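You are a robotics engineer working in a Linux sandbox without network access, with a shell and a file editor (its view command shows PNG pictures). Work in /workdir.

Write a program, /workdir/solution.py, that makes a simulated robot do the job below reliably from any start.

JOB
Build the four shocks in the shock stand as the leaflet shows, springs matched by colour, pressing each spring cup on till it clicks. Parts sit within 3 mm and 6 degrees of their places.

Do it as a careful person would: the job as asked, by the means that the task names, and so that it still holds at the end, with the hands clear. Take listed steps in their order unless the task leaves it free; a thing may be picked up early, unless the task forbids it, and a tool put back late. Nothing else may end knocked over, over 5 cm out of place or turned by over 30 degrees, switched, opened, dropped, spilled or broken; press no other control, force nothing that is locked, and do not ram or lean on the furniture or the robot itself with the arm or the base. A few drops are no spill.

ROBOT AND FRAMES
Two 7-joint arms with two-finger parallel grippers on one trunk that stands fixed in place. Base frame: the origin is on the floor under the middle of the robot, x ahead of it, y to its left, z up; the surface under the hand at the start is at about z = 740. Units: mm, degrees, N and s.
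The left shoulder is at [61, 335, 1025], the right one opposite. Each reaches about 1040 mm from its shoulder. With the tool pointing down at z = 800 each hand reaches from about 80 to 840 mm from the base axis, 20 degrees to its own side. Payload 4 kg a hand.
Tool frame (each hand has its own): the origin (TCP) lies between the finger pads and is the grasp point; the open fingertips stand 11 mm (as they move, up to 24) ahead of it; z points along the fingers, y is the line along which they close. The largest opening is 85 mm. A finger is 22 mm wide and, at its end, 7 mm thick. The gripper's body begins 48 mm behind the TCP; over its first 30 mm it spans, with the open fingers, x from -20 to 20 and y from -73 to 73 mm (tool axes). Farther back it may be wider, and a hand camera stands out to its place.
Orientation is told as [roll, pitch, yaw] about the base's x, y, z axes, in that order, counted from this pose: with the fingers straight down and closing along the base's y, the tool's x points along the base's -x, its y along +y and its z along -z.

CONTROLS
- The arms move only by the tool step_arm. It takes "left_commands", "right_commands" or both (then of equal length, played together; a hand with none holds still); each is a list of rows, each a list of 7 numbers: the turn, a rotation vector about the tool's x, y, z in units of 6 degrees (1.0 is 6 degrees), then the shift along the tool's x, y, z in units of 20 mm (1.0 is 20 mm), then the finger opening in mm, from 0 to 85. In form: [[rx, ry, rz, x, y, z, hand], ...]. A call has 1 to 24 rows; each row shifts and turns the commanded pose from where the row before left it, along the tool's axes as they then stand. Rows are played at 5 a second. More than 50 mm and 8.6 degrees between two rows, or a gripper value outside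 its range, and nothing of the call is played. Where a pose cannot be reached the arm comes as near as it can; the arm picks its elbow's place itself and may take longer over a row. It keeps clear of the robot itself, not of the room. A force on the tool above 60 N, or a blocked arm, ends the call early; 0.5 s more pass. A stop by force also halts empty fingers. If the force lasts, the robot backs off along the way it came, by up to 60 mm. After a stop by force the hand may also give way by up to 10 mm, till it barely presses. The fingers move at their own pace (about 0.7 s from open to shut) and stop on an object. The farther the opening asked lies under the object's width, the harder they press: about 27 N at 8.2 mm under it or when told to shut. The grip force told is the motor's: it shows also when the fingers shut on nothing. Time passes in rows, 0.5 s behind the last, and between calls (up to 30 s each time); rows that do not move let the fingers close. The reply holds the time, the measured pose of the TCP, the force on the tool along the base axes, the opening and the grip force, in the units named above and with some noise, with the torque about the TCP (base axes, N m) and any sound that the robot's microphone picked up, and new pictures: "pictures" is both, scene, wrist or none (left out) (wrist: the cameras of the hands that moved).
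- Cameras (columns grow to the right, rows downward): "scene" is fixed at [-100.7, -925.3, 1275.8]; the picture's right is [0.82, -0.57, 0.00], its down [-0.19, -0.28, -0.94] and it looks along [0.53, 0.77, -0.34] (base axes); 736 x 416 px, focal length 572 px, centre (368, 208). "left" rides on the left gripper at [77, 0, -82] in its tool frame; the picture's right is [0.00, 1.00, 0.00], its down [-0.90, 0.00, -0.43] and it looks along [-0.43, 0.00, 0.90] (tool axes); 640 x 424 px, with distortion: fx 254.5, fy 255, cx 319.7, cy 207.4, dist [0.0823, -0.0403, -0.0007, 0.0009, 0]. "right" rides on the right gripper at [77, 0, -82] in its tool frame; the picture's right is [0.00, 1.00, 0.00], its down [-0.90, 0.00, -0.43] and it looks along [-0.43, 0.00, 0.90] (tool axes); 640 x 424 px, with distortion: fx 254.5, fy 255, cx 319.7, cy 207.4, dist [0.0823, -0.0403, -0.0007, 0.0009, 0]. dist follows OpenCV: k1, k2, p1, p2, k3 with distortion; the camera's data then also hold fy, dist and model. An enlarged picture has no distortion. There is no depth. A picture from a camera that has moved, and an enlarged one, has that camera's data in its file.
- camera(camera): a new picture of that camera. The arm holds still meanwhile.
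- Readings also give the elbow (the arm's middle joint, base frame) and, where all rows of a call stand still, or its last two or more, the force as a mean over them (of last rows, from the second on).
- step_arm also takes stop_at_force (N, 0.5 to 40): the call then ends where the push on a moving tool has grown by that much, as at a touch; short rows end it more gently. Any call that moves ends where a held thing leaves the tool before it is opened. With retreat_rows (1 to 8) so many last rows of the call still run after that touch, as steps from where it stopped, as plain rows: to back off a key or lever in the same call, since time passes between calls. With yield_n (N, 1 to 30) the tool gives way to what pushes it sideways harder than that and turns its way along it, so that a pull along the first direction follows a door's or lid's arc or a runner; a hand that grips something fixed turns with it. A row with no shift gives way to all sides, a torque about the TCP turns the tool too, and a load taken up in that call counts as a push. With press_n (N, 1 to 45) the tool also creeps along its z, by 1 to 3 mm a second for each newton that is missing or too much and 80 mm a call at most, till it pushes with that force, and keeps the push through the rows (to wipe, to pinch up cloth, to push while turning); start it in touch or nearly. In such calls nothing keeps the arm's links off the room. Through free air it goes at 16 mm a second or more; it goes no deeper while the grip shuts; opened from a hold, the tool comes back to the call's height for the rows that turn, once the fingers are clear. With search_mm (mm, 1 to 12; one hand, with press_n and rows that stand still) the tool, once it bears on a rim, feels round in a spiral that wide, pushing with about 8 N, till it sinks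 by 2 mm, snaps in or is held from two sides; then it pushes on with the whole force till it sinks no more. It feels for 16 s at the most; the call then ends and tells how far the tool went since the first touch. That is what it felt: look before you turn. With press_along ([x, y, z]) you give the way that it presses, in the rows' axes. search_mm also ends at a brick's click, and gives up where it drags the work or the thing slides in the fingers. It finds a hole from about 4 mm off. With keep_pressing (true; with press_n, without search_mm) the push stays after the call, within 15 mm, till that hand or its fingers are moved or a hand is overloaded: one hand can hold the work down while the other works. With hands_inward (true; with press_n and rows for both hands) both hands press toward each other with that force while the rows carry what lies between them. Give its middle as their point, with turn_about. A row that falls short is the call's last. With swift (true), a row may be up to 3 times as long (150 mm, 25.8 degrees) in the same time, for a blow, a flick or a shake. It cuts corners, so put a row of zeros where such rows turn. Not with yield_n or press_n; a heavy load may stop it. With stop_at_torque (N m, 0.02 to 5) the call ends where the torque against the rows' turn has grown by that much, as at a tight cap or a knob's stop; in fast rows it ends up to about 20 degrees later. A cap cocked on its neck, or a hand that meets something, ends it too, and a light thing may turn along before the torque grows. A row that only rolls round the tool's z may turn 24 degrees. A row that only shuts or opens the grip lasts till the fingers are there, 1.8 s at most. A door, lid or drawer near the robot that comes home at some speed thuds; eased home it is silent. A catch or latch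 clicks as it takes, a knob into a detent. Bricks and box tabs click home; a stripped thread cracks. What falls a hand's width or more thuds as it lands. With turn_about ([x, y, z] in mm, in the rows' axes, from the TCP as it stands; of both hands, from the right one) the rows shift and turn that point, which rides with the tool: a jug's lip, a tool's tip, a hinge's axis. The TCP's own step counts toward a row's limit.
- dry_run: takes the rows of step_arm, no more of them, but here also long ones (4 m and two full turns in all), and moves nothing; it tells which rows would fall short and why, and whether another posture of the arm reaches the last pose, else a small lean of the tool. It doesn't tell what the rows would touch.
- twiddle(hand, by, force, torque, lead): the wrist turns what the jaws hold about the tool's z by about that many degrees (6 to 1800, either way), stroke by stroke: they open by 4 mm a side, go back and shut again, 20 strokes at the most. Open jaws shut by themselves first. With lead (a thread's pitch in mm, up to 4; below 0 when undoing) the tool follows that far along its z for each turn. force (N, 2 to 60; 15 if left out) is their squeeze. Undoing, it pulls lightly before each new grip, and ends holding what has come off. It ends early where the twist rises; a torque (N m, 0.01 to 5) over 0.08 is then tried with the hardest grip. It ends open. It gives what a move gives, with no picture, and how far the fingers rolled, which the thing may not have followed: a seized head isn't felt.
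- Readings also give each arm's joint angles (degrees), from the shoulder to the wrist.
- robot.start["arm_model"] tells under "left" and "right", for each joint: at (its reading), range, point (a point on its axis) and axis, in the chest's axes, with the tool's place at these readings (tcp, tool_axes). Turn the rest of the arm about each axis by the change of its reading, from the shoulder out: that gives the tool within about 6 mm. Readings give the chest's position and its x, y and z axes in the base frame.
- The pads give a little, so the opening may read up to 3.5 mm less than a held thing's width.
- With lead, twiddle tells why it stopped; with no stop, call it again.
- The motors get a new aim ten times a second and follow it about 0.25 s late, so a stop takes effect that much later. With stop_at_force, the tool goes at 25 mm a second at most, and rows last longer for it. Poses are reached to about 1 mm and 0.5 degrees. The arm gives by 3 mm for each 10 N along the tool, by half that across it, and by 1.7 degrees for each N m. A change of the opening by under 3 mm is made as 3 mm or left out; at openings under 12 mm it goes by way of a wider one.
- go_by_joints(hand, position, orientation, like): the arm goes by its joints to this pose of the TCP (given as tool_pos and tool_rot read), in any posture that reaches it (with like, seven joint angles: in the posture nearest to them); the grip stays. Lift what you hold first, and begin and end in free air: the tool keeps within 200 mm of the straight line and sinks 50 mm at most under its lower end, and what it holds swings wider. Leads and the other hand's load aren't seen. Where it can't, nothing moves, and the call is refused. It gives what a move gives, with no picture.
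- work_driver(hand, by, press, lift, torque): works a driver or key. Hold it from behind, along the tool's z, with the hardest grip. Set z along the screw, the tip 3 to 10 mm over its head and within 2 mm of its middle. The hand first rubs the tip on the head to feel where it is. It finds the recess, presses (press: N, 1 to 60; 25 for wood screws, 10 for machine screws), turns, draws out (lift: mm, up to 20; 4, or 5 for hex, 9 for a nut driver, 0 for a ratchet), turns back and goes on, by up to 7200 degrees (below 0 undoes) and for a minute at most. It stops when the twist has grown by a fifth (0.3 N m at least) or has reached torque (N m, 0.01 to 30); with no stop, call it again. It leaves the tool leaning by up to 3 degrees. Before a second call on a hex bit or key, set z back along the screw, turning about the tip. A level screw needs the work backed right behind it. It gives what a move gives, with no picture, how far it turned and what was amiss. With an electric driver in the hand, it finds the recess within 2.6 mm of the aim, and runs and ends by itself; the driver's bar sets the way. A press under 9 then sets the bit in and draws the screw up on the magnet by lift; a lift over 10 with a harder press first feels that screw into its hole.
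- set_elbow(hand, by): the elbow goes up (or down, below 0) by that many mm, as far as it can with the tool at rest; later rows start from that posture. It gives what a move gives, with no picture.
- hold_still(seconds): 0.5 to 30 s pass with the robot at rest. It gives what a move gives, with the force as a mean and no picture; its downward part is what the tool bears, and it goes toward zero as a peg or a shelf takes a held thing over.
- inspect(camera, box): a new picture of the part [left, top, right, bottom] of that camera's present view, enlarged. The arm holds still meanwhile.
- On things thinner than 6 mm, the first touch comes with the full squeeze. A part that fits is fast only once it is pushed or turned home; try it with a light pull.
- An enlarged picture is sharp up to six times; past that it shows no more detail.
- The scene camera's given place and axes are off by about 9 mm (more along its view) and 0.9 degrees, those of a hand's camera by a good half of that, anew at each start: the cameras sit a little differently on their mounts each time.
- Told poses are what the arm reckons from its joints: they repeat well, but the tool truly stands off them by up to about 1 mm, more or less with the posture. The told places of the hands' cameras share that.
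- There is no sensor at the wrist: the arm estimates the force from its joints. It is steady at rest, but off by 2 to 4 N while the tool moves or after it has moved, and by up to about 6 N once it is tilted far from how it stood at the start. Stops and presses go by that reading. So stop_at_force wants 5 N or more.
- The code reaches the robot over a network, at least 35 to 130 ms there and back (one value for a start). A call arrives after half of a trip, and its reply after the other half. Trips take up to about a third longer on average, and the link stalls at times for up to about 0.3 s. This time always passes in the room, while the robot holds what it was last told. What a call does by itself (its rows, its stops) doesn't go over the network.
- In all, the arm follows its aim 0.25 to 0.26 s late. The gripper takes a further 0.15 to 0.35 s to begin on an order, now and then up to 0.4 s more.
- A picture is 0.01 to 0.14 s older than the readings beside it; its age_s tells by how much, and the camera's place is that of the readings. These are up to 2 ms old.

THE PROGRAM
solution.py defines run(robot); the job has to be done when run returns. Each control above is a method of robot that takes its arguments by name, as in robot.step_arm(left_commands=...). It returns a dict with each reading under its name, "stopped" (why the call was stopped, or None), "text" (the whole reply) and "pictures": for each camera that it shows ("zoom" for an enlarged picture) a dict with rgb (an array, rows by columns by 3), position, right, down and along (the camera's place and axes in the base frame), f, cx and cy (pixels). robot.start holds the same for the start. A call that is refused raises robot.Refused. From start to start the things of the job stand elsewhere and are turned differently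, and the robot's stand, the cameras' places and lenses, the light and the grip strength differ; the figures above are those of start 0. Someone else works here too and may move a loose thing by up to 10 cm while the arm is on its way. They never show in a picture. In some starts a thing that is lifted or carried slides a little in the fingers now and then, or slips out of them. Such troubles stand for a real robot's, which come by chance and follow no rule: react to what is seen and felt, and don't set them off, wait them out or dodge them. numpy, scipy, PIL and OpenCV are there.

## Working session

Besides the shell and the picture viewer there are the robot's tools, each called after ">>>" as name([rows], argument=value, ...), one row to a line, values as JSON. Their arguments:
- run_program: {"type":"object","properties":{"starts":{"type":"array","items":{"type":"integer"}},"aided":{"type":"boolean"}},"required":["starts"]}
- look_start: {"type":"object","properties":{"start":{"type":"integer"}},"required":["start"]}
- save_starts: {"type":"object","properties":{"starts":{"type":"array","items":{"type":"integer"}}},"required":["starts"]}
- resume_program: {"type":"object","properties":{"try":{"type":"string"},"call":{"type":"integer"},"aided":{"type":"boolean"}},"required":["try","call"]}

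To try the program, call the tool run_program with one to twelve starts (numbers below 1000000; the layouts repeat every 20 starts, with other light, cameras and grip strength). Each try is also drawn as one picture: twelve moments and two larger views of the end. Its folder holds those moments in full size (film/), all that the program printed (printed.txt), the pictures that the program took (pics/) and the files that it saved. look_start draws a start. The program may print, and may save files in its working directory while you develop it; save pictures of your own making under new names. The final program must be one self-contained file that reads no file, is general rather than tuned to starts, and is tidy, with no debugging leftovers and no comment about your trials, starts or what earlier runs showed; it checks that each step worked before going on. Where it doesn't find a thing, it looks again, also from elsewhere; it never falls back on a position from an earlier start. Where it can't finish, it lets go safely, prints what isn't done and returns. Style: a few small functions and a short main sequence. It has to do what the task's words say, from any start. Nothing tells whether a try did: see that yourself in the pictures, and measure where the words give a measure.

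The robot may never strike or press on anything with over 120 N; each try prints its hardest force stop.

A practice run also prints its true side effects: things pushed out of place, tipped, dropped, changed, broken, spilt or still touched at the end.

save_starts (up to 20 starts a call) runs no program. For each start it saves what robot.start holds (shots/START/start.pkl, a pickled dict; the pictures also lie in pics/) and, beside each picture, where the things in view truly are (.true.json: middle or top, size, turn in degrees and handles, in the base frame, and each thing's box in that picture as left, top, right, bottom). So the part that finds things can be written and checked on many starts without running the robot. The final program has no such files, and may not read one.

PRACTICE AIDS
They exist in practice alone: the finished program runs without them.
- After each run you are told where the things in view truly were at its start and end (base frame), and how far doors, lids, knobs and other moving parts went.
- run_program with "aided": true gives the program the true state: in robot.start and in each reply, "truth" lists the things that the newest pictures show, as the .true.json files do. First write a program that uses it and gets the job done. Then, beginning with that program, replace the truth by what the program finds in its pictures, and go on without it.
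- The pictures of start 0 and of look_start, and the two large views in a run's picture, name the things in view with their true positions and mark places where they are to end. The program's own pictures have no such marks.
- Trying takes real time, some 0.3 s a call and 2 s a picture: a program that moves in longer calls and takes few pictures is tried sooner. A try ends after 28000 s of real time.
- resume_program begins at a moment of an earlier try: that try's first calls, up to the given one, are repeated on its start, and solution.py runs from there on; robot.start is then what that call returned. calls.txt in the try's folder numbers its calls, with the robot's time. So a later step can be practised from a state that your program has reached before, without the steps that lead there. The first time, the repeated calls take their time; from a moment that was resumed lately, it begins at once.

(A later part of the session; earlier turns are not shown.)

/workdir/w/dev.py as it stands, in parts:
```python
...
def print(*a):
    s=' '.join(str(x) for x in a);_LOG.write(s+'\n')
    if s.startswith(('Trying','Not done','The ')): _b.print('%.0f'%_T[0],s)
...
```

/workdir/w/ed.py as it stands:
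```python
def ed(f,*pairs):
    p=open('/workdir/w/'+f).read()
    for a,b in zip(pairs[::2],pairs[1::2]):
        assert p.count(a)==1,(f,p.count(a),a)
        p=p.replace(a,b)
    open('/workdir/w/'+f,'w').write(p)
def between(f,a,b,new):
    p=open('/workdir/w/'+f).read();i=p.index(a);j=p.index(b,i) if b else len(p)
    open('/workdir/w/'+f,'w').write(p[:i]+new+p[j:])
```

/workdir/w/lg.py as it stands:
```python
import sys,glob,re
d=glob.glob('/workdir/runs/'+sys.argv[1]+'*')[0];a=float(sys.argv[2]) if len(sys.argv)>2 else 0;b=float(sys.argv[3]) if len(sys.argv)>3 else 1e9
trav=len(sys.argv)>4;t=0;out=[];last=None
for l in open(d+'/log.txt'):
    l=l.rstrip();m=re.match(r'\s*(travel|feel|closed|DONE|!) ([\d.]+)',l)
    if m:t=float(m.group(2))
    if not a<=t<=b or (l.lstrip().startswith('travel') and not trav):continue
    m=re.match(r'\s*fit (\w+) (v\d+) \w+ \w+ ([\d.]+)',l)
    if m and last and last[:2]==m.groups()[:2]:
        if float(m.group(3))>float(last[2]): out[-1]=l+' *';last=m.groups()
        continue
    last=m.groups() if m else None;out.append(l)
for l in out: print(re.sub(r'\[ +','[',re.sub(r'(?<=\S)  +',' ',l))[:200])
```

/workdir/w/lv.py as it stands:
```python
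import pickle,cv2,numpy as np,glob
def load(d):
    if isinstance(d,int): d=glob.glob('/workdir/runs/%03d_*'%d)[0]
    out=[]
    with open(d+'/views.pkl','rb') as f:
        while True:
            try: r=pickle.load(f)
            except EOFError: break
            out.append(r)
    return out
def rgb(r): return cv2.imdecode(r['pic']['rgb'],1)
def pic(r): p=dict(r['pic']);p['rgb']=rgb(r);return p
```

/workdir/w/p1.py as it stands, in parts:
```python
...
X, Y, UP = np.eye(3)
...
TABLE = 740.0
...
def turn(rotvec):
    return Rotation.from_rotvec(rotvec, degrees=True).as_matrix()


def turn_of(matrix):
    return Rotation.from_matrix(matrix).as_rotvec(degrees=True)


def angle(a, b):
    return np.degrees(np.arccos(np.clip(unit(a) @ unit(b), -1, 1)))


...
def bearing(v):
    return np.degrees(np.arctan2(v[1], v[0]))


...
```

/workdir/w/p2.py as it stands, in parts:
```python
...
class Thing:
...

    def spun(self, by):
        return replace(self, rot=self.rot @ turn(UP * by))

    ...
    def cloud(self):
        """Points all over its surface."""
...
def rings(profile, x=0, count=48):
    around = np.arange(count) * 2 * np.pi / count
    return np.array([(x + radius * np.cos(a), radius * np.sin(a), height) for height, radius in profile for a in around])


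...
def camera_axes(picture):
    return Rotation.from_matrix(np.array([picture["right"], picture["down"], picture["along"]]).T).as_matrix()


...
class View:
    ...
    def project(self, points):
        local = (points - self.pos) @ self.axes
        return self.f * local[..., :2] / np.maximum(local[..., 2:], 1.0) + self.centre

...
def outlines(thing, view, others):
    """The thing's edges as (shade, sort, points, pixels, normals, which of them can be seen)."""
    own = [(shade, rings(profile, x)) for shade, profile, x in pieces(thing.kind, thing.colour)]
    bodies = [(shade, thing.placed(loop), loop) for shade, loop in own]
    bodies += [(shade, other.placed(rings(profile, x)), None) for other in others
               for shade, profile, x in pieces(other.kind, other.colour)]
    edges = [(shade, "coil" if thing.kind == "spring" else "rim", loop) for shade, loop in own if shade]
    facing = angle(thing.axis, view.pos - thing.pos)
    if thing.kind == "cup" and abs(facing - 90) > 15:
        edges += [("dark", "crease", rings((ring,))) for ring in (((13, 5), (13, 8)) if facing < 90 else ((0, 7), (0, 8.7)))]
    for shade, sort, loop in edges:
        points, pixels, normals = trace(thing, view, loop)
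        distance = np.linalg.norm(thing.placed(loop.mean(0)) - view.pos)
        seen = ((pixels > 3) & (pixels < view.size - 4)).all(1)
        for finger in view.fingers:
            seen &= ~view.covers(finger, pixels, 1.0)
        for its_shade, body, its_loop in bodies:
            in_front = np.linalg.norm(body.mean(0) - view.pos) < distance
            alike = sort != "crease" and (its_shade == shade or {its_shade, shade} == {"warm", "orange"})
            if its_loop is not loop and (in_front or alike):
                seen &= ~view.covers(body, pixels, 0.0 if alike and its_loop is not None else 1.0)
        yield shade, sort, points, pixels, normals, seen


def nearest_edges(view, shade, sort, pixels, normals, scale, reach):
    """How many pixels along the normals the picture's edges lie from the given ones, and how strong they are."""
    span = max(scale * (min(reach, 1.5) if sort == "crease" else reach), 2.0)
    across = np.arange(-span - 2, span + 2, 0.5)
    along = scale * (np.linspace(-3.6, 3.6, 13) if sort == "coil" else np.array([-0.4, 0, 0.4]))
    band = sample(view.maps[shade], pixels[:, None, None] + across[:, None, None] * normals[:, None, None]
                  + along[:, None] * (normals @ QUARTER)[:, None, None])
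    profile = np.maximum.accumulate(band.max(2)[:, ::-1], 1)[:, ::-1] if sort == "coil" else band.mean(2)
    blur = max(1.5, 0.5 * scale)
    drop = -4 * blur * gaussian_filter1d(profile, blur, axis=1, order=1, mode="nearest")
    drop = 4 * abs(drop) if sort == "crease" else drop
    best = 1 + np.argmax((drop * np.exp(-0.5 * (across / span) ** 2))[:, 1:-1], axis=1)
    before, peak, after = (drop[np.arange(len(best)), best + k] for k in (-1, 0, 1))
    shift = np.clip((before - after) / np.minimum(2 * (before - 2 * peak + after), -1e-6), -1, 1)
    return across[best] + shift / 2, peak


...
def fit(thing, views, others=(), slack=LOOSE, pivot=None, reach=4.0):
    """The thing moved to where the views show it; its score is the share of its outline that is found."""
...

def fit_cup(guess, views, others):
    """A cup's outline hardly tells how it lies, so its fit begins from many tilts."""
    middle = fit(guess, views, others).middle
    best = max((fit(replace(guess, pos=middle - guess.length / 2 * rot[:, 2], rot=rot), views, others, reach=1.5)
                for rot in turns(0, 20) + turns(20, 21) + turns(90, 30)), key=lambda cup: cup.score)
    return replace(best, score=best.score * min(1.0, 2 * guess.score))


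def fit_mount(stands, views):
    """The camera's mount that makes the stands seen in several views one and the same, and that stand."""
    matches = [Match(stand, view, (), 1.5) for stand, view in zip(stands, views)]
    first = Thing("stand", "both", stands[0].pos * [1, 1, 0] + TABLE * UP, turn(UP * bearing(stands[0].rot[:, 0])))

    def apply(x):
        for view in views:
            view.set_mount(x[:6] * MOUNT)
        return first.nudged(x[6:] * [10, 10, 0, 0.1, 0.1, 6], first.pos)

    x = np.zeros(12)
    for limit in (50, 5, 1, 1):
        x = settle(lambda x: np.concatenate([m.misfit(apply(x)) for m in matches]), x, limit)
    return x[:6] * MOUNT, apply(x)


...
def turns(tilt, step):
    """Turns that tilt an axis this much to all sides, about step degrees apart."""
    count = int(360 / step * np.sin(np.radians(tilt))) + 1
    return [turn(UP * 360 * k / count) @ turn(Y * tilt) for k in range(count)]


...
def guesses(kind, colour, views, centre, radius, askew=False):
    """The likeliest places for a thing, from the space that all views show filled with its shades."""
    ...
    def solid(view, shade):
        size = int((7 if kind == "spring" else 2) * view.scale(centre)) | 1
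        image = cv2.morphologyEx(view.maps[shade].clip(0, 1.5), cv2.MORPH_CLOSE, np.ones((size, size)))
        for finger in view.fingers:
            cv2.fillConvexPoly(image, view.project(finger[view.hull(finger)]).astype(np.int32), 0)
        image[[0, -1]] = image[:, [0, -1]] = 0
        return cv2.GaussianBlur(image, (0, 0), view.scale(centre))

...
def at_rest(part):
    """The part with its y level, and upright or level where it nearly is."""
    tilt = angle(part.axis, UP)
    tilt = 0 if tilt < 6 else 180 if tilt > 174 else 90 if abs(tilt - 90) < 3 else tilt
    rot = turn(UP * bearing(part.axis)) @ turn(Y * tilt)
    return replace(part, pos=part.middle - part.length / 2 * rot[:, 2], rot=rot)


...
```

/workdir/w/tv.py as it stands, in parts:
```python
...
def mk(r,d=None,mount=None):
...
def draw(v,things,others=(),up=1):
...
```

View /workdir/w/a.png

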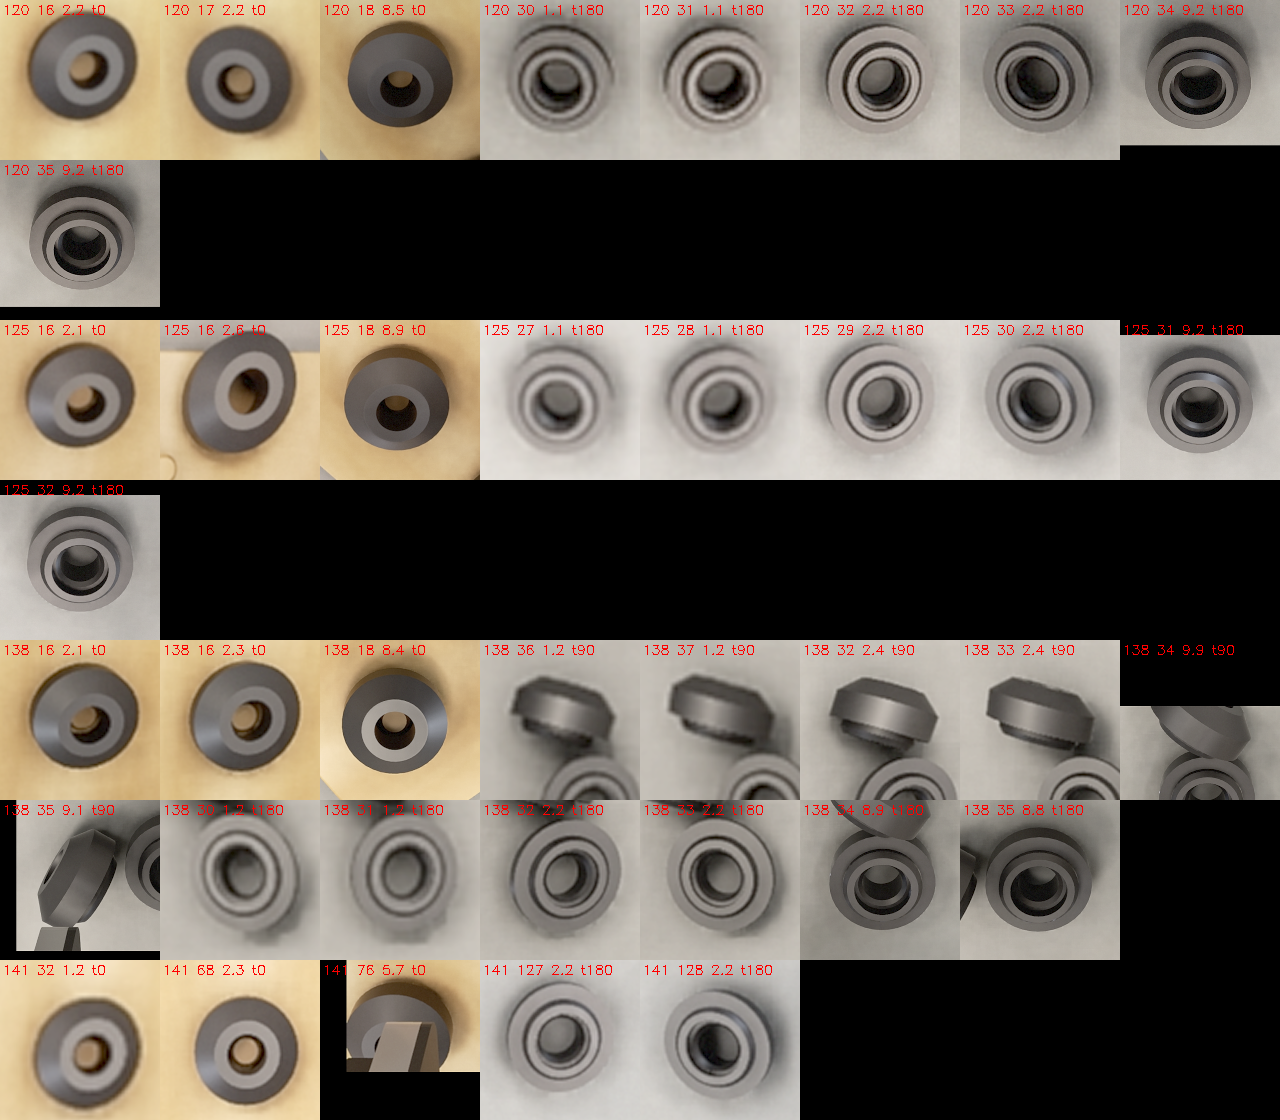

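```bash
cd /workdir/w; cat > surset.py <<'E'
from tv import *
out=[]
for d in sorted(glob.glob('/workdir/runs/013_*')+glob.glob('/workdir/runs/012_*')+glob.glob('/workdir/runs/011_*')):
    L=load(d);i=0;n={}
    while i<len(L)-1:
        if not(L[i]['tag']=='survey'==L[i+1]['tag'] and np.allclose(L[i]['points'],L[i+1]['points'])): i+=1;continue
        c=L[i]['points'].mean(0);rad=np.abs(L[i]['points']-c)[:,1].max()
        T=[t for t in L[i]['truth'] if 'cup' in t['name'] and t['centre'][2]<765 and (abs(np.array(t['centre'])-c)[:2]<[1.2*rad,.85*rad]).all()]
        if abs(L[i]['mount']).sum()>0:
            kind='inv' if any(t['tilt']>135 for t in T) else 'side' if any(t['tilt']>60 for t in T) else 'lean' if any(t['tilt']>6 for t in T) else 'up' if T else 'none'
            key=kind,rad>100;n[key]=n.get(key,0)+1
            if n[key]<=(3 if kind in('inv','side') else 1) and not(kind in('up','none') and (hash(d[-3:])%2 if 0 else int(d[-2:])%3)): out.append((d[-12:],i,kind,c,rad,L[i],L[i+1]))
        i+=2
pickle.dump(out,open('surset.pkl','wb'))
from collections import Counter
print(Counter((o[2],int(o[4])) for o in out))
E
python3 surset.py
cat > surtest.py <<'E'
from tv import *
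from multiprocessing import Pool
S=[o for o in pickle.load(open('surset.pkl','rb')) if o[2] in sys.argv[1].split(',')]
def one(o):
    run,i,kind,c,rad,a,b=o;V=[mk(a),mk(b)];t0=time.process_time();out=[]
    likely=[g for g in guesses('cup','dark',V,c,1.2*rad) if (abs(g.middle-c)[:2]<[1.4*rad,rad+30]).all()]
    F=[(k,g,at_rest(fit_cup(g,V,()))) for k,g in enumerate(likely[:8])]
    F=[(k,g,f) for k,g,f in F if -5<f.cloud()[:,2].min()-740<18];T=a['truth']
    for t in T:
        p=np.array(t['centre'],float)
        if 'cup' in t['name'] and p[2]<765 and (abs(p-c)[:2]<[1.2*rad,.85*rad]).all():
            m=[x for x in F if np.linalg.norm(x[2].middle-p)<8]
            if not m:
                r=[(k,round(float(g.score),2)) for k,g in enumerate(likely) if np.linalg.norm((g.middle-p)[:2])<8];out.append(('MISS',run,i,int(rad),int(t['tilt']),r));continue
            k,g,f=max(m,key=lambda x:x[2].score);bad=abs(angle(f.axis,UP)-t['tilt'])>12 or f.score<(.5 if rad<100 else .35) or np.linalg.norm(f.middle-p)>4
            out.append(('BAD' if bad else 'ok',run,i,int(rad),int(t['tilt']),'rank %d g %.2f s %.2f tilt %d'%(k,g.score,f.score,angle(f.axis,UP)),f.middle-p,f.score))
    for k,g,f in F:
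        n=min(T,key=lambda t:np.linalg.norm(f.middle-t['centre']));dist=np.linalg.norm(f.middle-n['centre'])
        if f.score>.35 and not('cup' in n['name'] and dist<8): out.append(('FALSE',run,i,int(rad),'rank %d g %.2f s %.2f tilt %d'%(k,g.score,f.score,angle(f.axis,UP)),n['name'],int(dist)))
    return out,time.process_time()-t0
with Pool(2) as p: R=p.map(one,S,1)
A=sum((r[0] for r in R),[]);print('cpu',np.mean([r[1] for r in R]))
np.set_printoptions(precision=2)
for big in 0,1:
  for name,lo,hi in('up',-1,6),('lean',6,60),('side',60,135),('inv',135,181):
    x=[a for a in A if a[0]!='FALSE' and lo<a[4]<=hi and (a[3]>100)==big];ok=[a for a in x if a[0]=='ok']
    if x: print(big,name,len(ok),'of',len(x),*([np.percentile([a[7] for a in ok],[0,50]),'err',np.mean([a[6] for a in ok],0),np.std([a[6] for a in ok],0)] if ok else []))
print('false',sum(a[0]=='FALSE' for a in A),'over .5:',sum(a[0]=='FALSE' and float(a[4].split()[5])>.5 for a in A))
for a in A:
    if a[0]!='ok' and not(a[0]=='FALSE' and float(a[4].split()[5])<.45): print(*a[:7])
E
python3 - <<'E'
from ed import ed
ed('p2.py','''    if thing.kind == "cup" and abs(facing - 90) > 15:
        edges += [("dark", "crease", rings((ring,))) for ring in (((13, 5), (13, 8)) if facing < 90 else ((0, 7), (0, 8.7)))]
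''','''    if thing.kind == "cup" and facing < 75:
        edges += [("dark", "crease", rings(((13, 5),))), ("dark", "crease", rings(((13, 8),)))]
    if thing.kind == "cup" and facing > 105:
        edges += [("dark", "bore", rings(((0, 7),))), ("dark", "spigot", rings(((0, 8.7),)))]
''','''alike = sort != "crease" and''','''alike = sort in ("rim", "coil") and''',
'''(min(reach, 1.5) if sort == "crease" else reach)''','''(reach if sort in ("rim", "coil") else min(reach, 1.5))''',
'''    drop = 4 * abs(drop) if sort == "crease" else drop
''','''    drop = {"crease": 4 * abs(drop), "bore": 2 * drop, "spigot": -2 * drop}.get(sort, drop)
''','''+ turns(90, 30)), key''','''+ turns(90, 30) + turns(180, 20)), key''',
'''(7 if kind == "spring" else 2)''','''{"spring": 7, "cup": 5}.get(kind, 2)''')
E
sed -i 's/size = int({"spring": 7, "cup": 5}.get(kind, 2) \*/size = int({"spring": 7, "cup": 5}.get(kind, 2) */' p2.py; grep -n "size = int" p2.py; time python3 surtest.py inv,side
```

```text
Counter({('none', 160): 9, ('none', 85): 9, ('up', 85): 8, ('lean', 160): 8, ('inv', 85): 8, ('inv', 160): 7, ('lean', 85): 6, ('up', 160): 5})
307:        size = int({"spring": 7, "cup": 5}.get(kind, 2) * view.scale(centre)) | 1
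cpu 7.299769102733334
0 side 2 of 2 [0.74 0.75] err [0.48 1.17 0.78] [0.12 0.19 0.52]
0 inv 2 of 8 [0.74 0.76] err [ 0.28 -0.45 -0.5 ] [0.09 0.09 0.27]
1 side 2 of 2 [0.75 0.76] err [ 0.74  1.85 -1.42] [0.09 0.08 0.7 ]
1 inv 5 of 9 [0.7  0.74] err [ 0.63 -0.8   0.17] [0.39 0.79 1.01]
false 7 over .5: 3
BAD 012_start141 127 85 180 rank 0 g 0.60 s 0.53 tilt 17 [ 0.92  0.35 -1.23]
FALSE 013_start120 30 160 rank 0 g 0.78 s 0.52 tilt 89 short shock absorber 39
MISS 013_start120 36 160 180 [(8, 0.73)]
BAD 013_start120 38 85 180 rank 0 g 0.77 s 0.55 tilt 22 [ 3.26 -2.67  4.24]
BAD 013_start125 29 85 180 rank 1 g 0.60 s 0.53 tilt 8 [ 1.58 -2.28 -0.41]
FALSE 013_start125 33 160 rank 6 g 0.62 s 0.48 tilt 74 long shock absorber 50
MISS 013_start138 30 160 180 [(7, 0.57)]
MISS 013_start138 32 85 180 [(1, 0.76)]
MISS 013_start138 36 160 180 [(8, 0.54)]
FALSE 013_start138 36 160 rank 4 g 0.60 s 0.45 tilt 22 short coil spring 20
FALSE 013_start138 36 160 rank 7 g 0.59 s 0.69 tilt 33 short coil spring 21
MISS 013_start138 38 85 180 [(1, 0.72)]
MISS 013_start138 42 160 180 [(8, 0.64)]
MISS 013_start138 44 85 180 [(0, 0.76)]
FALSE 013_start138 44 85 rank 0 g 0.76 s 0.55 tilt 17 spring cup 8
real	1m0.252s
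user	1m51.226s
sys	0m0.336s
```

```bash
cd /workdir/w; python3 - <<'E'
from ed import ed,between
ed('p2.py','''(reach if sort in ("rim", "coil") else min(reach, 1.5))''','''(min(reach, 1.5) if sort == "crease" else reach)''')
between('p2.py','def fit_cup','def fit_mount','''def fit_cup(guess, views, others):
    """A cup's outline hardly tells how it lies, so its fit begins from many tilts."""
    middle = fit(guess, views, others).middle
    fits = [fit(guess.posed(middle, rot), views, others, reach=1.5) for rot in turns(0, 20) + turns(20, 21) + turns(90, 30)]
    fits.append(fit(guess.posed(guess.middle, turn(Y * 180)), views, others, reach=3))
    best = max(fits, key=lambda cup: cup.score)
    return replace(best, score=best.score * min(1.0, 2 * guess.score))


''')
ed('p2.py','''    def spun(self, by):''','''    def posed(self, middle, rot):
        return replace(self, pos=middle - self.length / 2 * rot[:, 2], rot=rot)

    def spun(self, by):''','''    rot = turn(UP * bearing(part.axis)) @ turn(Y * tilt)
    return replace(part, pos=part.middle - part.length / 2 * rot[:, 2], rot=rot)''','''    return part.posed(part.middle, turn(UP * bearing(part.axis)) @ turn(Y * tilt))''')
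E
sed -n '/^def fit_cup/,/^def fit_mount/p' p2.py; time python3 surtest.py inv,side
```

```text
def fit_cup(guess, views, others):
    """A cup's outline hardly tells how it lies, so its fit begins from many tilts."""
    middle = fit(guess, views, others).middle
    fits = [fit(guess.posed(middle, rot), views, others, reach=1.5) for rot in turns(0, 20) + turns(20, 21) + turns(90, 30)]
    fits.append(fit(guess.posed(guess.middle, turn(Y * 180)), views, others, reach=3))
    best = max(fits, key=lambda cup: cup.score)
    return replace(best, score=best.score * min(1.0, 2 * guess.score))


def fit_mount(stands, views):
cpu 7.529785071066666
0 side 2 of 2 [0.74 0.75] err [0.48 1.17 0.78] [0.12 0.19 0.52]
0 inv 5 of 8 [0.7  0.79] err [ 0.39 -0.21 -0.42] [0.11 0.56 0.85]
1 side 2 of 2 [0.75 0.76] err [ 0.74  1.85 -1.42] [0.09 0.08 0.7 ]
1 inv 3 of 9 [0.79 0.83] err [ 0.31 -0.15 -0.03] [0.44 0.77 0.62]
false 7 over .5: 3
BAD 012_start141 127 85 180 rank 0 g 0.60 s 0.53 tilt 17 [ 0.92  0.35 -1.23]
BAD 013_start120 30 160 180 rank 1 g 0.75 s 0.59 tilt 89 [ 0.86 -3.4   4.  ]
FALSE 013_start120 30 160 rank 0 g 0.78 s 0.52 tilt 89 short shock absorber 39
MISS 013_start120 36 160 180 [(8, 0.73)]
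BAD 013_start125 27 160 180 rank 3 g 0.63 s 0.64 tilt 17 [ 0.99 -2.03  4.93]
FALSE 013_start125 33 160 rank 6 g 0.62 s 0.48 tilt 74 long shock absorber 50
MISS 013_start138 30 160 180 [(7, 0.57)]
BAD 013_start138 32 85 180 rank 1 g 0.76 s 0.67 tilt 165 [ 1.18 -0.38  0.23]
MISS 013_start138 36 160 180 [(8, 0.54)]
FALSE 013_start138 36 160 rank 4 g 0.60 s 0.45 tilt 22 short coil spring 20
FALSE 013_start138 36 160 rank 7 g 0.59 s 0.69 tilt 33 short coil spring 21
MISS 013_start138 42 160 180 [(8, 0.64)]
MISS 013_start138 44 85 180 [(0, 0.76)]
FALSE 013_start138 44 85 rank 0 g 0.76 s 0.55 tilt 17 spring cup 8
real	1m1.492s
user	1m54.540s
sys	0m0.282s
```

```bash
cd /workdir/w; cat > t10.py <<'E'
from tv import *
S=[o for o in pickle.load(open('surset.pkl','rb')) if o[2]=='inv']
ims=[]
for run,i,kind,c,rad,a,b in S:
    V=[mk(a),mk(b)];G=guesses('cup','dark',V,c,1.2*rad)
    for t in a['truth']:
        p=np.array(t['centre'],float)
        if 'cup' in t['name'] and t['tilt']>135 and (abs(p-c)[:2]<[1.2*rad,.85*rad]).all():
            g=min(G,key=lambda g:np.linalg.norm(g.middle-p));f=fit(g.posed(p,turn(Y*180)),V,reach=2)
            print(run,i,int(rad),g.middle-p,'tilt %d'%angle(g.axis,UP),'from truth %.2f'%f.score,f.middle-p,'%d'%angle(f.axis,UP),'first',fit(g,V).middle-p)
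E
python3 t10.py
```

```text
012_start141 127 85 [ 0.8 -0.3  3.5] tilt 0 from truth 0.51 [ 0.6 -0.9 -0.7] 175 first [ 1.2 -0.1 -0.2]
013_start120 30 160 [ 2.1 -6.8  9. ] tilt 89 from truth 0.76 [ 0.5 -0.4 -2.1] 174 first [ 1.9 -4.1  6.2]
013_start120 32 85 [ 2.  -2.   3.5] tilt 0 from truth 0.78 [ 0.4 -0.5 -0.8] 178 first [ 0.6 -0.5  0.2]
013_start120 36 160 [2.2 3.3 9. ] tilt 89 from truth 0.92 [ 0.4  0.  -1.3] 176 first [2.  1.1 7.4]
013_start120 36 160 [ 2.2 -4.7  9. ] tilt 89 from truth 0.85 [ 0.9 -0.5 -1.3] 175 first [ 2.4 -2.8  6.4]
013_start120 38 85 [ 2. -4.  9.] tilt 89 from truth 0.82 [ 0.5 -0.8 -0.4] 178 first [ 2.9 -3.9  7.7]
013_start125 27 160 [ 2.3 -5.3  9. ] tilt 89 from truth 0.75 [ 0.2 -1.  -0. ] 173 first [ 2.2 -3.7  7.2]
013_start125 29 85 [ 2.  -2.   3.5] tilt 0 from truth 0.70 [ 0.4 -0.2 -1.8] 177 first [ 1.6 -2.4  0.4]
013_start125 33 160 [0.3 3.9 9. ] tilt 89 from truth 0.82 [0.2 0.8 0.2] 174 first [1.1 0.9 3.3]
013_start125 33 160 [ 2.3 -4.1  9. ] tilt 89 from truth 0.83 [-0.2 -0.6 -0.3] 175 first [ 2.3 -3.  10. ]
013_start125 35 85 [0.  0.  3.5] tilt 0 from truth 0.74 [ 0.2 -0.3 -0.3] 177 first [ 0.2 -0.2  1.3]
013_start138 30 160 [ 2.4 -2.8  3.5] tilt 0 from truth 0.68 [ 1.9 -1.  -2.5] 156 first [ 2.2 -1.5 -4.6]
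013_start138 32 85 [2.  0.  3.5] tilt 0 from truth 0.76 [0.7 1.2 0.3] 178 first [ 1.8 -1.2 -3.8]
013_start138 36 160 [ 2.5 -2.   3.5] tilt 0 from truth 0.70 [ 1.1 -0.9 -0.5] 157 first [ 3.2 -1.2 -1.8]
013_start138 38 85 [ 1.  -1.   3.5] tilt 0 from truth 0.83 [0.4 0.8 0.9] 178 first [ 2.  -1.  -4.4]
013_start138 42 160 [-0.6 -5.5  9. ] tilt 89 from truth 0.56 [-0.3  0.2 -3.1] 173 first [-1.7 -6.   9.7]
013_start138 44 85 [ 4. -4.  9.] tilt 89 from truth 0.54 [ 1.  -1.3 -0.2] 177 first [ 3.7 -2.   6.9]
```

```bash
cd /workdir/w; python3 - <<'E'
from ed import ed,between
between('p2.py','def fit_cup','def fit_mount','''def fit_cup(guess, views, others):
    """A cup's outline hardly tells how it lies, so its fit begins upright, leaning, on its side and upside down."""
    middle, ground = fit(guess, views, others).middle, np.r_[guess.middle[:2], TABLE + 8]
    starts = [guess.posed(middle, rot) for rot in turns(0, 20) + turns(20, 21)]
    fallen = [guess.posed(middle, rot) for rot in turns(90, 30)]
    fallen += [guess.posed(ground + (x, y, 0), turn(Y * 180)) for x, y in product((-3.5, 0, 3.5), repeat=2)]
    best = likeliest(fit(start, views, others, reach=1.5) for start in starts)
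    if best.score < 0.75:
        best = likeliest([best] + [fit(start, views, others, reach=2) for start in fallen])
    return replace(best, score=best.score * min(1.0, 2 * guess.score))


''')
ed('p2.py','''def fit_cup(''','''def likeliest(things):
    return max(things, key=lambda thing: thing.score)


def fit_cup(''')
E
time python3 surtest.py inv,side,up,lean,none
```

```text
cpu 10.888778573899998
0 up 13 of 31 [0.65 0.89] err [0.4  0.09 0.05] [1.15 0.81 1.08]
0 lean 2 of 6 [0.82 0.85] err [-0.67 -0.72  0.15] [0.34 0.11 0.26]
0 side 2 of 2 [0.74 0.75] err [0.55 1.12 0.65] [0.05 0.25 0.41]
0 inv 6 of 8 [0.71 0.78] err [ 0.43  0.03 -0.32] [0.15 0.72 0.83]
1 up 39 of 43 [0.54 0.92] err [ 0.16 -0.55 -0.78] [1.09 0.88 1.29]
1 lean 3 of 8 [0.5  0.73] err [1.34 0.51 0.37] [1.97 0.54 1.15]
1 side 2 of 2 [0.75 0.77] err [ 0.73  1.86 -1.41] [0.01 0.05 0.87]
1 inv 4 of 9 [0.7  0.78] err [ 0.11 -0.5   0.06] [0.18 0.79 0.17]
false 107 over .5: 22
FALSE 011_start103 6 160 rank 2 g 0.59 s 0.54 tilt 89 long shock absorber 50
FALSE 011_start103 6 160 rank 5 g 0.57 s 0.45 tilt 85 long shock absorber 51
FALSE 011_start103 6 160 rank 6 g 0.56 s 0.51 tilt 89 short shock absorber 40
BAD 011_start103 48 85 0 rank 2 g 1.03 s 0.62 tilt 173 [ 0.13 -0.96 -1.94]
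BAD 011_start103 48 85 0 rank 1 g 1.11 s 0.64 tilt 173 [ 0.15 -0.4  -1.79]
FALSE 011_start103 48 85 rank 3 g 0.47 s 0.49 tilt 9 short coil spring 20
BAD 011_start104 14 160 31 rank 3 g 0.96 s 0.54 tilt 8 [ 1.27  1.08 -4.96]
BAD 011_start104 50 85 31 rank 2 g 0.97 s 0.55 tilt 75 [4.73 0.14 2.34]
BAD 011_start104 50 85 0 rank 1 g 1.14 s 0.63 tilt 173 [-0.02  1.02 -1.44]
FALSE 011_start104 50 85 rank 5 g 0.39 s 0.61 tilt 23 long coil spring 37
FALSE 011_start106 6 160 rank 4 g 0.48 s 0.51 tilt 89 long shock absorber 48
BAD 011_start106 14 160 23 rank 1 g 1.11 s 0.61 tilt 157 [ 0.31 -0.72 -2.83]
BAD 011_start106 14 160 0 rank 3 g 1.04 s 0.70 tilt 173 [-0.85 -0.56 -3.47]
FALSE 011_start106 16 85 rank 0 g 0.66 s 0.47 tilt 102 long shock absorber 49
FALSE 011_start106 16 85 rank 5 g 0.57 s 0.50 tilt 81 short shock absorber 24
BAD 011_start106 54 85 0 rank 0 g 1.11 s 0.58 tilt 180 [-0.48  0.39 -1.01]
BAD 011_start106 73 85 23 rank 1 g 1.09 s 0.55 tilt 155 [-0.02 -0.72 -0.94]
BAD 011_start106 73 85 0 rank 0 g 1.13 s 0.68 tilt 172 [-0.84 -0.34 -2.22]
FALSE 011_start109 6 160 rank 3 g 0.58 s 0.51 tilt 85 long shock absorber 44
FALSE 011_start109 6 160 rank 4 g 0.58 s 0.52 tilt 89 short shock absorber 39
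BAD 011_start109 14 160 23 rank 3 g 0.94 s 0.53 tilt 7 [-0.39  1.1  -6.79]
MISS 011_start109 50 85 0 [(0, 1.09)]
BAD 011_start109 50 85 0 rank 1 g 1.07 s 0.48 tilt 173 [-1.96  0.62 -1.75]
FALSE 011_start109 50 85 rank 0 g 1.09 s 0.46 tilt 173 spring cup 8
FALSE 011_start109 50 85 rank 3 g 0.51 s 0.52 tilt 89 short coil spring 24
MISS 011_start109 78 85 24 [(2, 0.89)]
BAD 011_start109 78 85 0 rank 0 g 1.16 s 0.56 tilt 172 [-1.54  0.73 -0.26]
BAD 011_start110 14 160 23 rank 3 g 0.99 s 0.69 tilt 152 [ 0.35  0.19 -1.95]
FALSE 011_start110 82 85 rank 2 g 0.28 s 0.46 tilt 86 peg board 78
FALSE 011_start112 6 160 rank 6 g 0.50 s 0.47 tilt 67 short shock absorber 7
FALSE 011_start112 6 160 rank 7 g 0.50 s 0.49 tilt 89 long shock absorber 48
BAD 011_start112 14 160 26 rank 0 g 1.09 s 0.63 tilt 153 [ 2.5  -0.43 -1.61]
FALSE 011_start112 16 85 rank 0 g 0.68 s 0.56 tilt 89 long shock absorber 49
FALSE 011_start112 16 85 rank 6 g 0.58 s 0.56 tilt 89 long shock absorber 49
FALSE 011_start112 16 85 rank 7 g 0.49 s 0.45 tilt 19 long shock absorber 17
FALSE 011_start115 6 160 rank 4 g 0.64 s 0.54 tilt 89 short shock absorber 39
FALSE 011_start115 6 160 rank 5 g 0.64 s 0.59 tilt 86 long shock absorber 51
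FALSE 011_start115 16 85 rank 3 g 0.66 s 0.45 tilt 86 long shock absorber 49
BAD 011_start115 44 85 0 rank 2 g 1.11 s 0.57 tilt 173 [-0.69 -0.74 -1.42]
BAD 011_start115 44 85 0 rank 0 g 1.16 s 0.64 tilt 180 [-0.9  -0.44 -1.37]
FALSE 011_start115 44 85 rank 3 g 0.65 s 0.54 tilt 0 short coil spring 19
FALSE 012_start112 6 160 rank 5 g 0.52 s 0.45 tilt 68 short shock absorber 8
BAD 012_start112 14 160 0 rank 3 g 1.02 s 0.71 tilt 26 [ 0.57  0.18 -1.35]
FALSE 012_start112 16 85 rank 6 g 0.55 s 0.62 tilt 26 long shock absorber 45
FALSE 012_start127 6 160 rank 4 g 0.54 s 0.53 tilt 89 short shock absorber 37
BAD 012_start127 14 160 0 rank 2 g 1.05 s 0.50 tilt 168 [ 0.7  -1.26 -1.64]
BAD 012_start127 14 160 0 rank 1 g 1.14 s 0.62 tilt 170 [ 1.5  -1.   -1.48]
FALSE 012_start127 16 85 rank 0 g 0.70 s 0.55 tilt 89 long shock absorber 32
BAD 012_start127 48 85 0 rank 1 g 1.10 s 0.67 tilt 0 [ 4.45 -0.81  5.86]
BAD 012_start127 48 85 0 rank 0 g 1.13 s 0.57 tilt 168 [ 2.11 -0.78 -2.36]
FALSE 012_start127 48 85 rank 4 g 0.57 s 0.53 tilt 89 short coil spring 19
FALSE 012_start133 6 160 rank 1 g 0.68 s 0.55 tilt 89 short shock absorber 41
FALSE 012_start133 6 160 rank 4 g 0.66 s 0.50 tilt 82 long shock absorber 49
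BAD 012_start133 52 85 0 rank 2 g 1.04 s 0.58 tilt 173 [-0.42 -0.67 -0.2 ]
BAD 012_start133 52 85 0 rank 1 g 1.07 s 0.57 tilt 168 [-0.1  -0.65 -2.45]
FALSE 012_start133 52 85 rank 4 g 0.47 s 0.45 tilt 24 long coil spring 117
BAD 012_start133 71 85 0 rank 0 g 1.07 s 0.53 tilt 169 [-0.34 -0.66 -3.11]
FALSE 012_start133 71 85 rank 3 g 0.72 s 0.58 tilt 95 short shock absorber 55
FALSE 012_start133 71 85 rank 4 g 0.49 s 0.59 tilt 180 spring cup 16
FALSE 012_start139 6 160 rank 0 g 0.72 s 0.45 tilt 68 short shock absorber 12
FALSE 012_start139 6 160 rank 3 g 0.59 s 0.46 tilt 89 short shock absorber 38
FALSE 012_start139 6 160 rank 4 g 0.59 s 0.47 tilt 89 short shock absorber 38
FALSE 012_start139 16 85 rank 2 g 0.64 s 0.47 tilt 86 short shock absorber 38
FALSE 012_start139 16 85 rank 3 g 0.64 s 0.49 tilt 86 long shock absorber 48
FALSE 012_start139 16 85 rank 5 g 0.56 s 0.45 tilt 80 long shock absorber 30
BAD 012_start139 52 85 0 rank 1 g 1.14 s 0.64 tilt 173 [-0.11 -0.29 -2.53]
BAD 012_start139 52 85 0 rank 0 g 1.17 s 0.63 tilt 180 [-0.28 -0.39 -2.68]
FALSE 012_start139 52 85 rank 3 g 0.49 s 0.56 tilt 0 short coil spring 16
BAD 012_start141 127 85 180 rank 0 g 0.60 s 0.53 tilt 17 [ 0.92  0.35 -1.23]
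BAD 012_start149 77 85 23 rank 1 g 1.01 s 0.45 tilt 84 [ 5.89 -0.97  2.36]
BAD 012_start149 77 85 0 rank 0 g 1.06 s 0.61 tilt 0 [ 3.26 -4.73 -2.89]
FALSE 013_start120 30 160 rank 0 g 0.78 s 0.50 tilt 89 short shock absorber 39
MISS 013_start120 36 160 180 [(8, 0.73)]
BAD 013_start120 36 160 180 rank 2 g 0.79 s 0.81 tilt 10 [ 1.01 -0.93  1.  ]
FALSE 013_start125 27 160 rank 2 g 0.65 s 0.45 tilt 85 short shock absorber 44
FALSE 013_start125 33 160 rank 6 g 0.62 s 0.49 tilt 73 long shock absorber 50
MISS 013_start138 30 160 180 [(7, 0.57)]
MISS 013_start138 36 160 180 [(8, 0.54)]
FALSE 013_start138 36 160 rank 4 g 0.60 s 0.45 tilt 22 short coil spring 20
FALSE 013_start138 36 160 rank 7 g 0.59 s 0.69 tilt 33 short coil spring 21
MISS 013_start138 42 160 180 [(8, 0.64)]
MISS 013_start138 44 85 180 [(0, 0.76)]
FALSE 013_start138 44 85 rank 0 g 0.76 s 0.55 tilt 17 spring cup 8
real	5m43.086s
user	10m57.207s
sys	0m0.637s
```

```bash
cd /workdir/w; cat > t11.py <<'E'
from tv import *
S=pickle.load(open('surset.pkl','rb'));ims=[]
for run,i,kind,c,rad,a,b in S:
    if (run[-3:],i) not in [('103',48),('106',73),('109',78),('133',71),('139',52),('149',77)]: continue
    V=[mk(a),mk(b)];G=guesses('cup','dark',V,c,1.2*rad);n=0
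    for t in a['truth']:
        p=np.array(t['centre'],float)
        if 'cup' in t['name'] and t['tilt']<5 and (abs(p-c)[:2]<[1.2*rad,.85*rad]).all() and n<1:
            n+=1;g=min(G,key=lambda g:np.linalg.norm(g.middle-p));f=fit(g.posed(p,np.eye(3)),V,reach=2);f1=fit(g,V)
            print(run,i,int(rad),g.middle-p,'tilt %d'%angle(g.axis,UP),'from truth %.2f'%f.score,f.middle-p,'%d'%angle(f.axis,UP),'first',f1.middle-p,'%d'%angle(f1.axis,UP))
            for v in V:
                im=draw(v,[f],up=3);q=(v.project(p)*3).astype(int);h=130;ims.append(cv2.copyMakeBorder(im,h,h,h,h,0)[q[1]:q[1]+2*h,q[0]:q[0]+2*h])
while len(ims)%4: ims.append(ims[0]*0)
cv2.imwrite('a.png',np.vstack([np.hstack(ims[k:k+4]) for k in range(0,len(ims),4)]))
E
python3 t11.py
```

```text
011_start103 48 85 [ 2.8 -1.   3. ] tilt 89 from truth 0.98 [-0.  -0.9 -0.8] 0 first [ 3.9 -0.4 -0.7] 76
011_start106 73 85 [1.8 0.9 3. ] tilt 89 from truth 0.95 [-0.9 -0.4 -0.6] 0 first [ 3.1  0.9 -0. ] 75
011_start109 78 85 [0.6 1.5 3. ] tilt 89 from truth 0.71 [-0.8  0.2  0.7] 3 first [1.1 1.2 1.9] 84
012_start133 71 85 [2.6 2.  3. ] tilt 89 from truth 0.87 [-0.4 -0.6 -0.6] 1 first [ 3.5  0.3 -0.4] 105
012_start139 52 85 [1.  0.1 3. ] tilt 89 from truth 0.99 [-0.3 -0.3 -1.5] 0 first [3.6 0.4 0.1] 103
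012_start149 77 85 [ 2.5 -1.4  3. ] tilt 89 from truth 0.59 [ 0.3 -0.9  0.9] 2 first [ 4.2 -5.1 -4.8] 113
```

View /workdir/w/a.png

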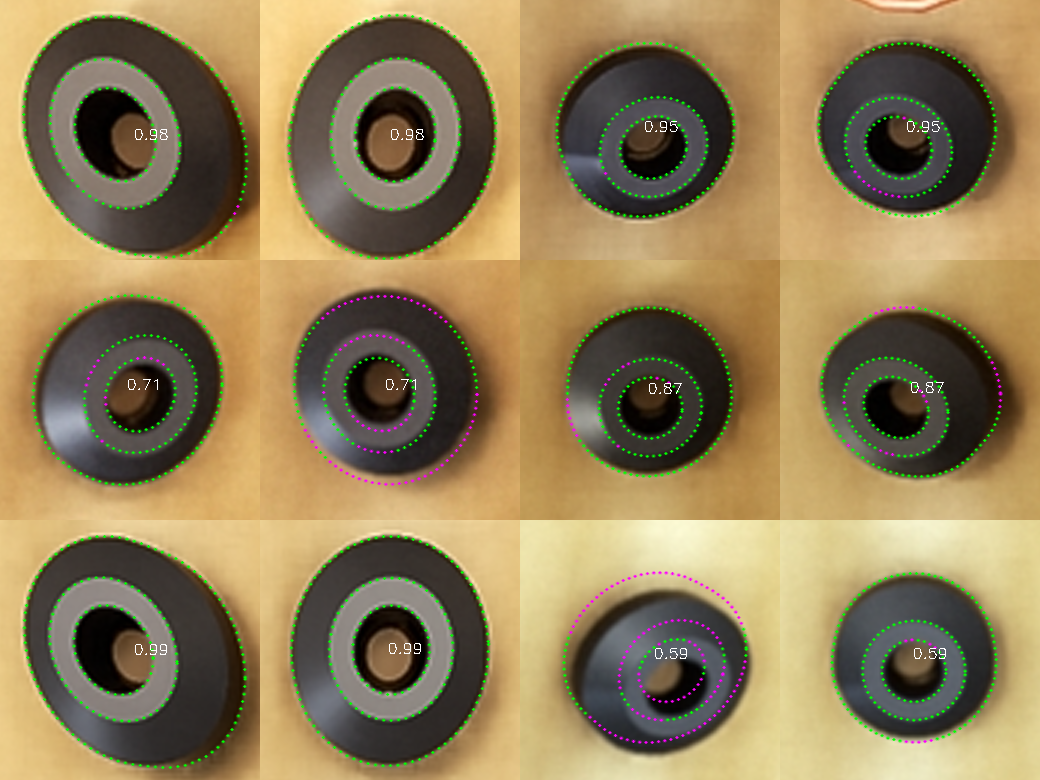

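```bash
cd /workdir/w; cat > t12.py <<'E'
from tv import *
R=[]
for d in sorted(glob.glob('/workdir/runs/012_*')+glob.glob('/workdir/runs/011_*')):
    for i,r in enumerate(load(d)):
        p=r['pic'];cam=r['pos']+r['rot']@r['eye'][0];ax=r['rot']@r['eye'][1]
        R.append((np.linalg.norm(cam-p['position']),np.linalg.norm(turn_of(camera_axes(p)@ax.T)),p.get('age_s',-1),d[-12:],i,r['tag'],r['side'],r['pos']))
np.set_printoptions(precision=2)
x=np.array([r[:3] for r in R]);print(np.percentile(x,[50,90,99,100],axis=0))
for r in sorted(R,key=lambda r:-r[0]-3*r[1])[:12]: print(*r)
for r in R:
    if (r[3][-3:],r[4]) in [('149',77),('149',78),('109',78),('109',79)]: print(*r)
E
python3 t12.py; python3 lg.py 012_start149 670 700 1 | cut -c1-170 | head -12;  python3 lg.py 012_start149 20 70 1 | grep CAL; grep CAL ../runs/012_start149/log.txt
```

```text
[[1.17 0.11 0.04]
 [1.98 0.2  0.1 ]
 [2.59 0.32 0.12]
 [3.46 0.54 0.13]]
3.463287640652631 0.1690887633357021 0.036 012_start139 21 measure_held right [ 407.2   90.  1014.5]
2.9226903236061026 0.2908868804870967 0.015 012_start137 58 measure_held right [462.8 115.5 955.1]
2.4351259471652256 0.41679709733315823 0.036 011_start103 21 measure_held right [ 499.8   46.7 1016. ]
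3.1492740316637833 0.15213155611193002 0.053 012_start139 20 renew_stand right [ 407.2   90.  1014.5]
2.5612995330857156 0.3310357933444376 0.031 012_start120 76 measure_held right [475.7 -40.8 974.5]
2.7703145181491395 0.2560893582378325 0.045 012_start139 73 measure_held right [430.9 -29.5 958.5]
3.3007121545973153 0.06386621353779913 0.046 012_start139 80 measure_held right [430.1 -22.1 964.5]
2.765664804510919 0.22848651945983767 0.042 011_start115 21 measure_held right [ 521.8  196.1 1017.9]
2.287130868575616 0.3781538247578423 0.041 012_start120 75 renew_stand right [475.7 -40.8 974.5]
2.5481825934132014 0.2765291341124269 0.055 012_start139 49 measure_held right [ 506.3    1.6 1034.1]
2.3462696662978098 0.3182117192567157 0.028 011_start114 32 measure_held right [ 562.9  -52.4 1017. ]
2.941418783017966 0.11126395840090436 0.015 012_start137 13 calibrate right [441.5 103.2 897.6]
1.525662554695615 0.05833998879555607 0.043 011_start109 78 survey right [ 368.1 -240.7  916.3]
2.1300227118231576 0.24950462068107598 0.028 011_start109 79 survey right [ 477.8 -242.4  915.7]
1.6177555278072837 0.12974641369367576 0.107 012_start149 77 survey right [ 330.  -193.6  914.7]
1.455405779416764 0.21607977014569466 0.117 012_start149 78 survey right [ 440.3 -192.7  915.7]
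    feel 672.2 left goal [372.6 58. 856.4] off [-1.3 0.6 -0.8] F 3.5
    fit is_seated v76 spring orange 0.91 at [371.8 58.4 819.6] ax [0 1 100] moved [-0.1 0.4 0.1] 0.6 err [0.8 -0.6 -0.4] tilt 1/0
DONE 675.8 spring 66.0
        travel 678.7 left [400. 420. 1040.] w75 D477 lean0 q [-9 7 8 100 -1 73 107]
        travel 680.8 right [330.5 -192.4 916.3] w117 D367 lean0 q [74 14 58 124 -16 49 83]
        travel 682.0 right [440.5 -192.4 916.3] w110 D455 lean0 q [57 28 52 107 -26 58 97]
  scan [400.5 -150.4 755. ] 85 v77 cpu 16.9
      cup dark 0.65 at [439.9 -245. 753.6] ax [6 -12 99] err [-0.1 -2. 1.6] tilt 8/0
      cup dark 0.64 at [400.5 -152.2 755.1] ax [-33 4 94] err [0.5 -2.2 5.1] tilt 19/23
      cup dark 0.47 at [439.7 -199. 753.1] ax [-7 15 -99] err [-0.3 -2. 1.1] tilt 171/0
  pick left cup dark 0.64 at [400.5 -152.2 755.1] ax [-33 4 94] heldax [0. 0. -100.] yaw 173 cpu 1.6
CAL left [-0.2 2.7 -4.2 -0.1 0.3 -0.6] err [0.4 -0.3 -0. ] tilt 0/0 yaw 152.3 v6
CAL left [-0.2  2.7 -4.2 -0.1  0.3 -0.6] err [ 0.4 -0.3 -0. ] tilt 0/0 yaw 152.3 v6
CAL right [ 0.7  2.1 -4.4 -0.  -0.8  0.9] err [ 0.6 -1.5 -0. ] tilt 0/0 yaw 150.5 v14
```

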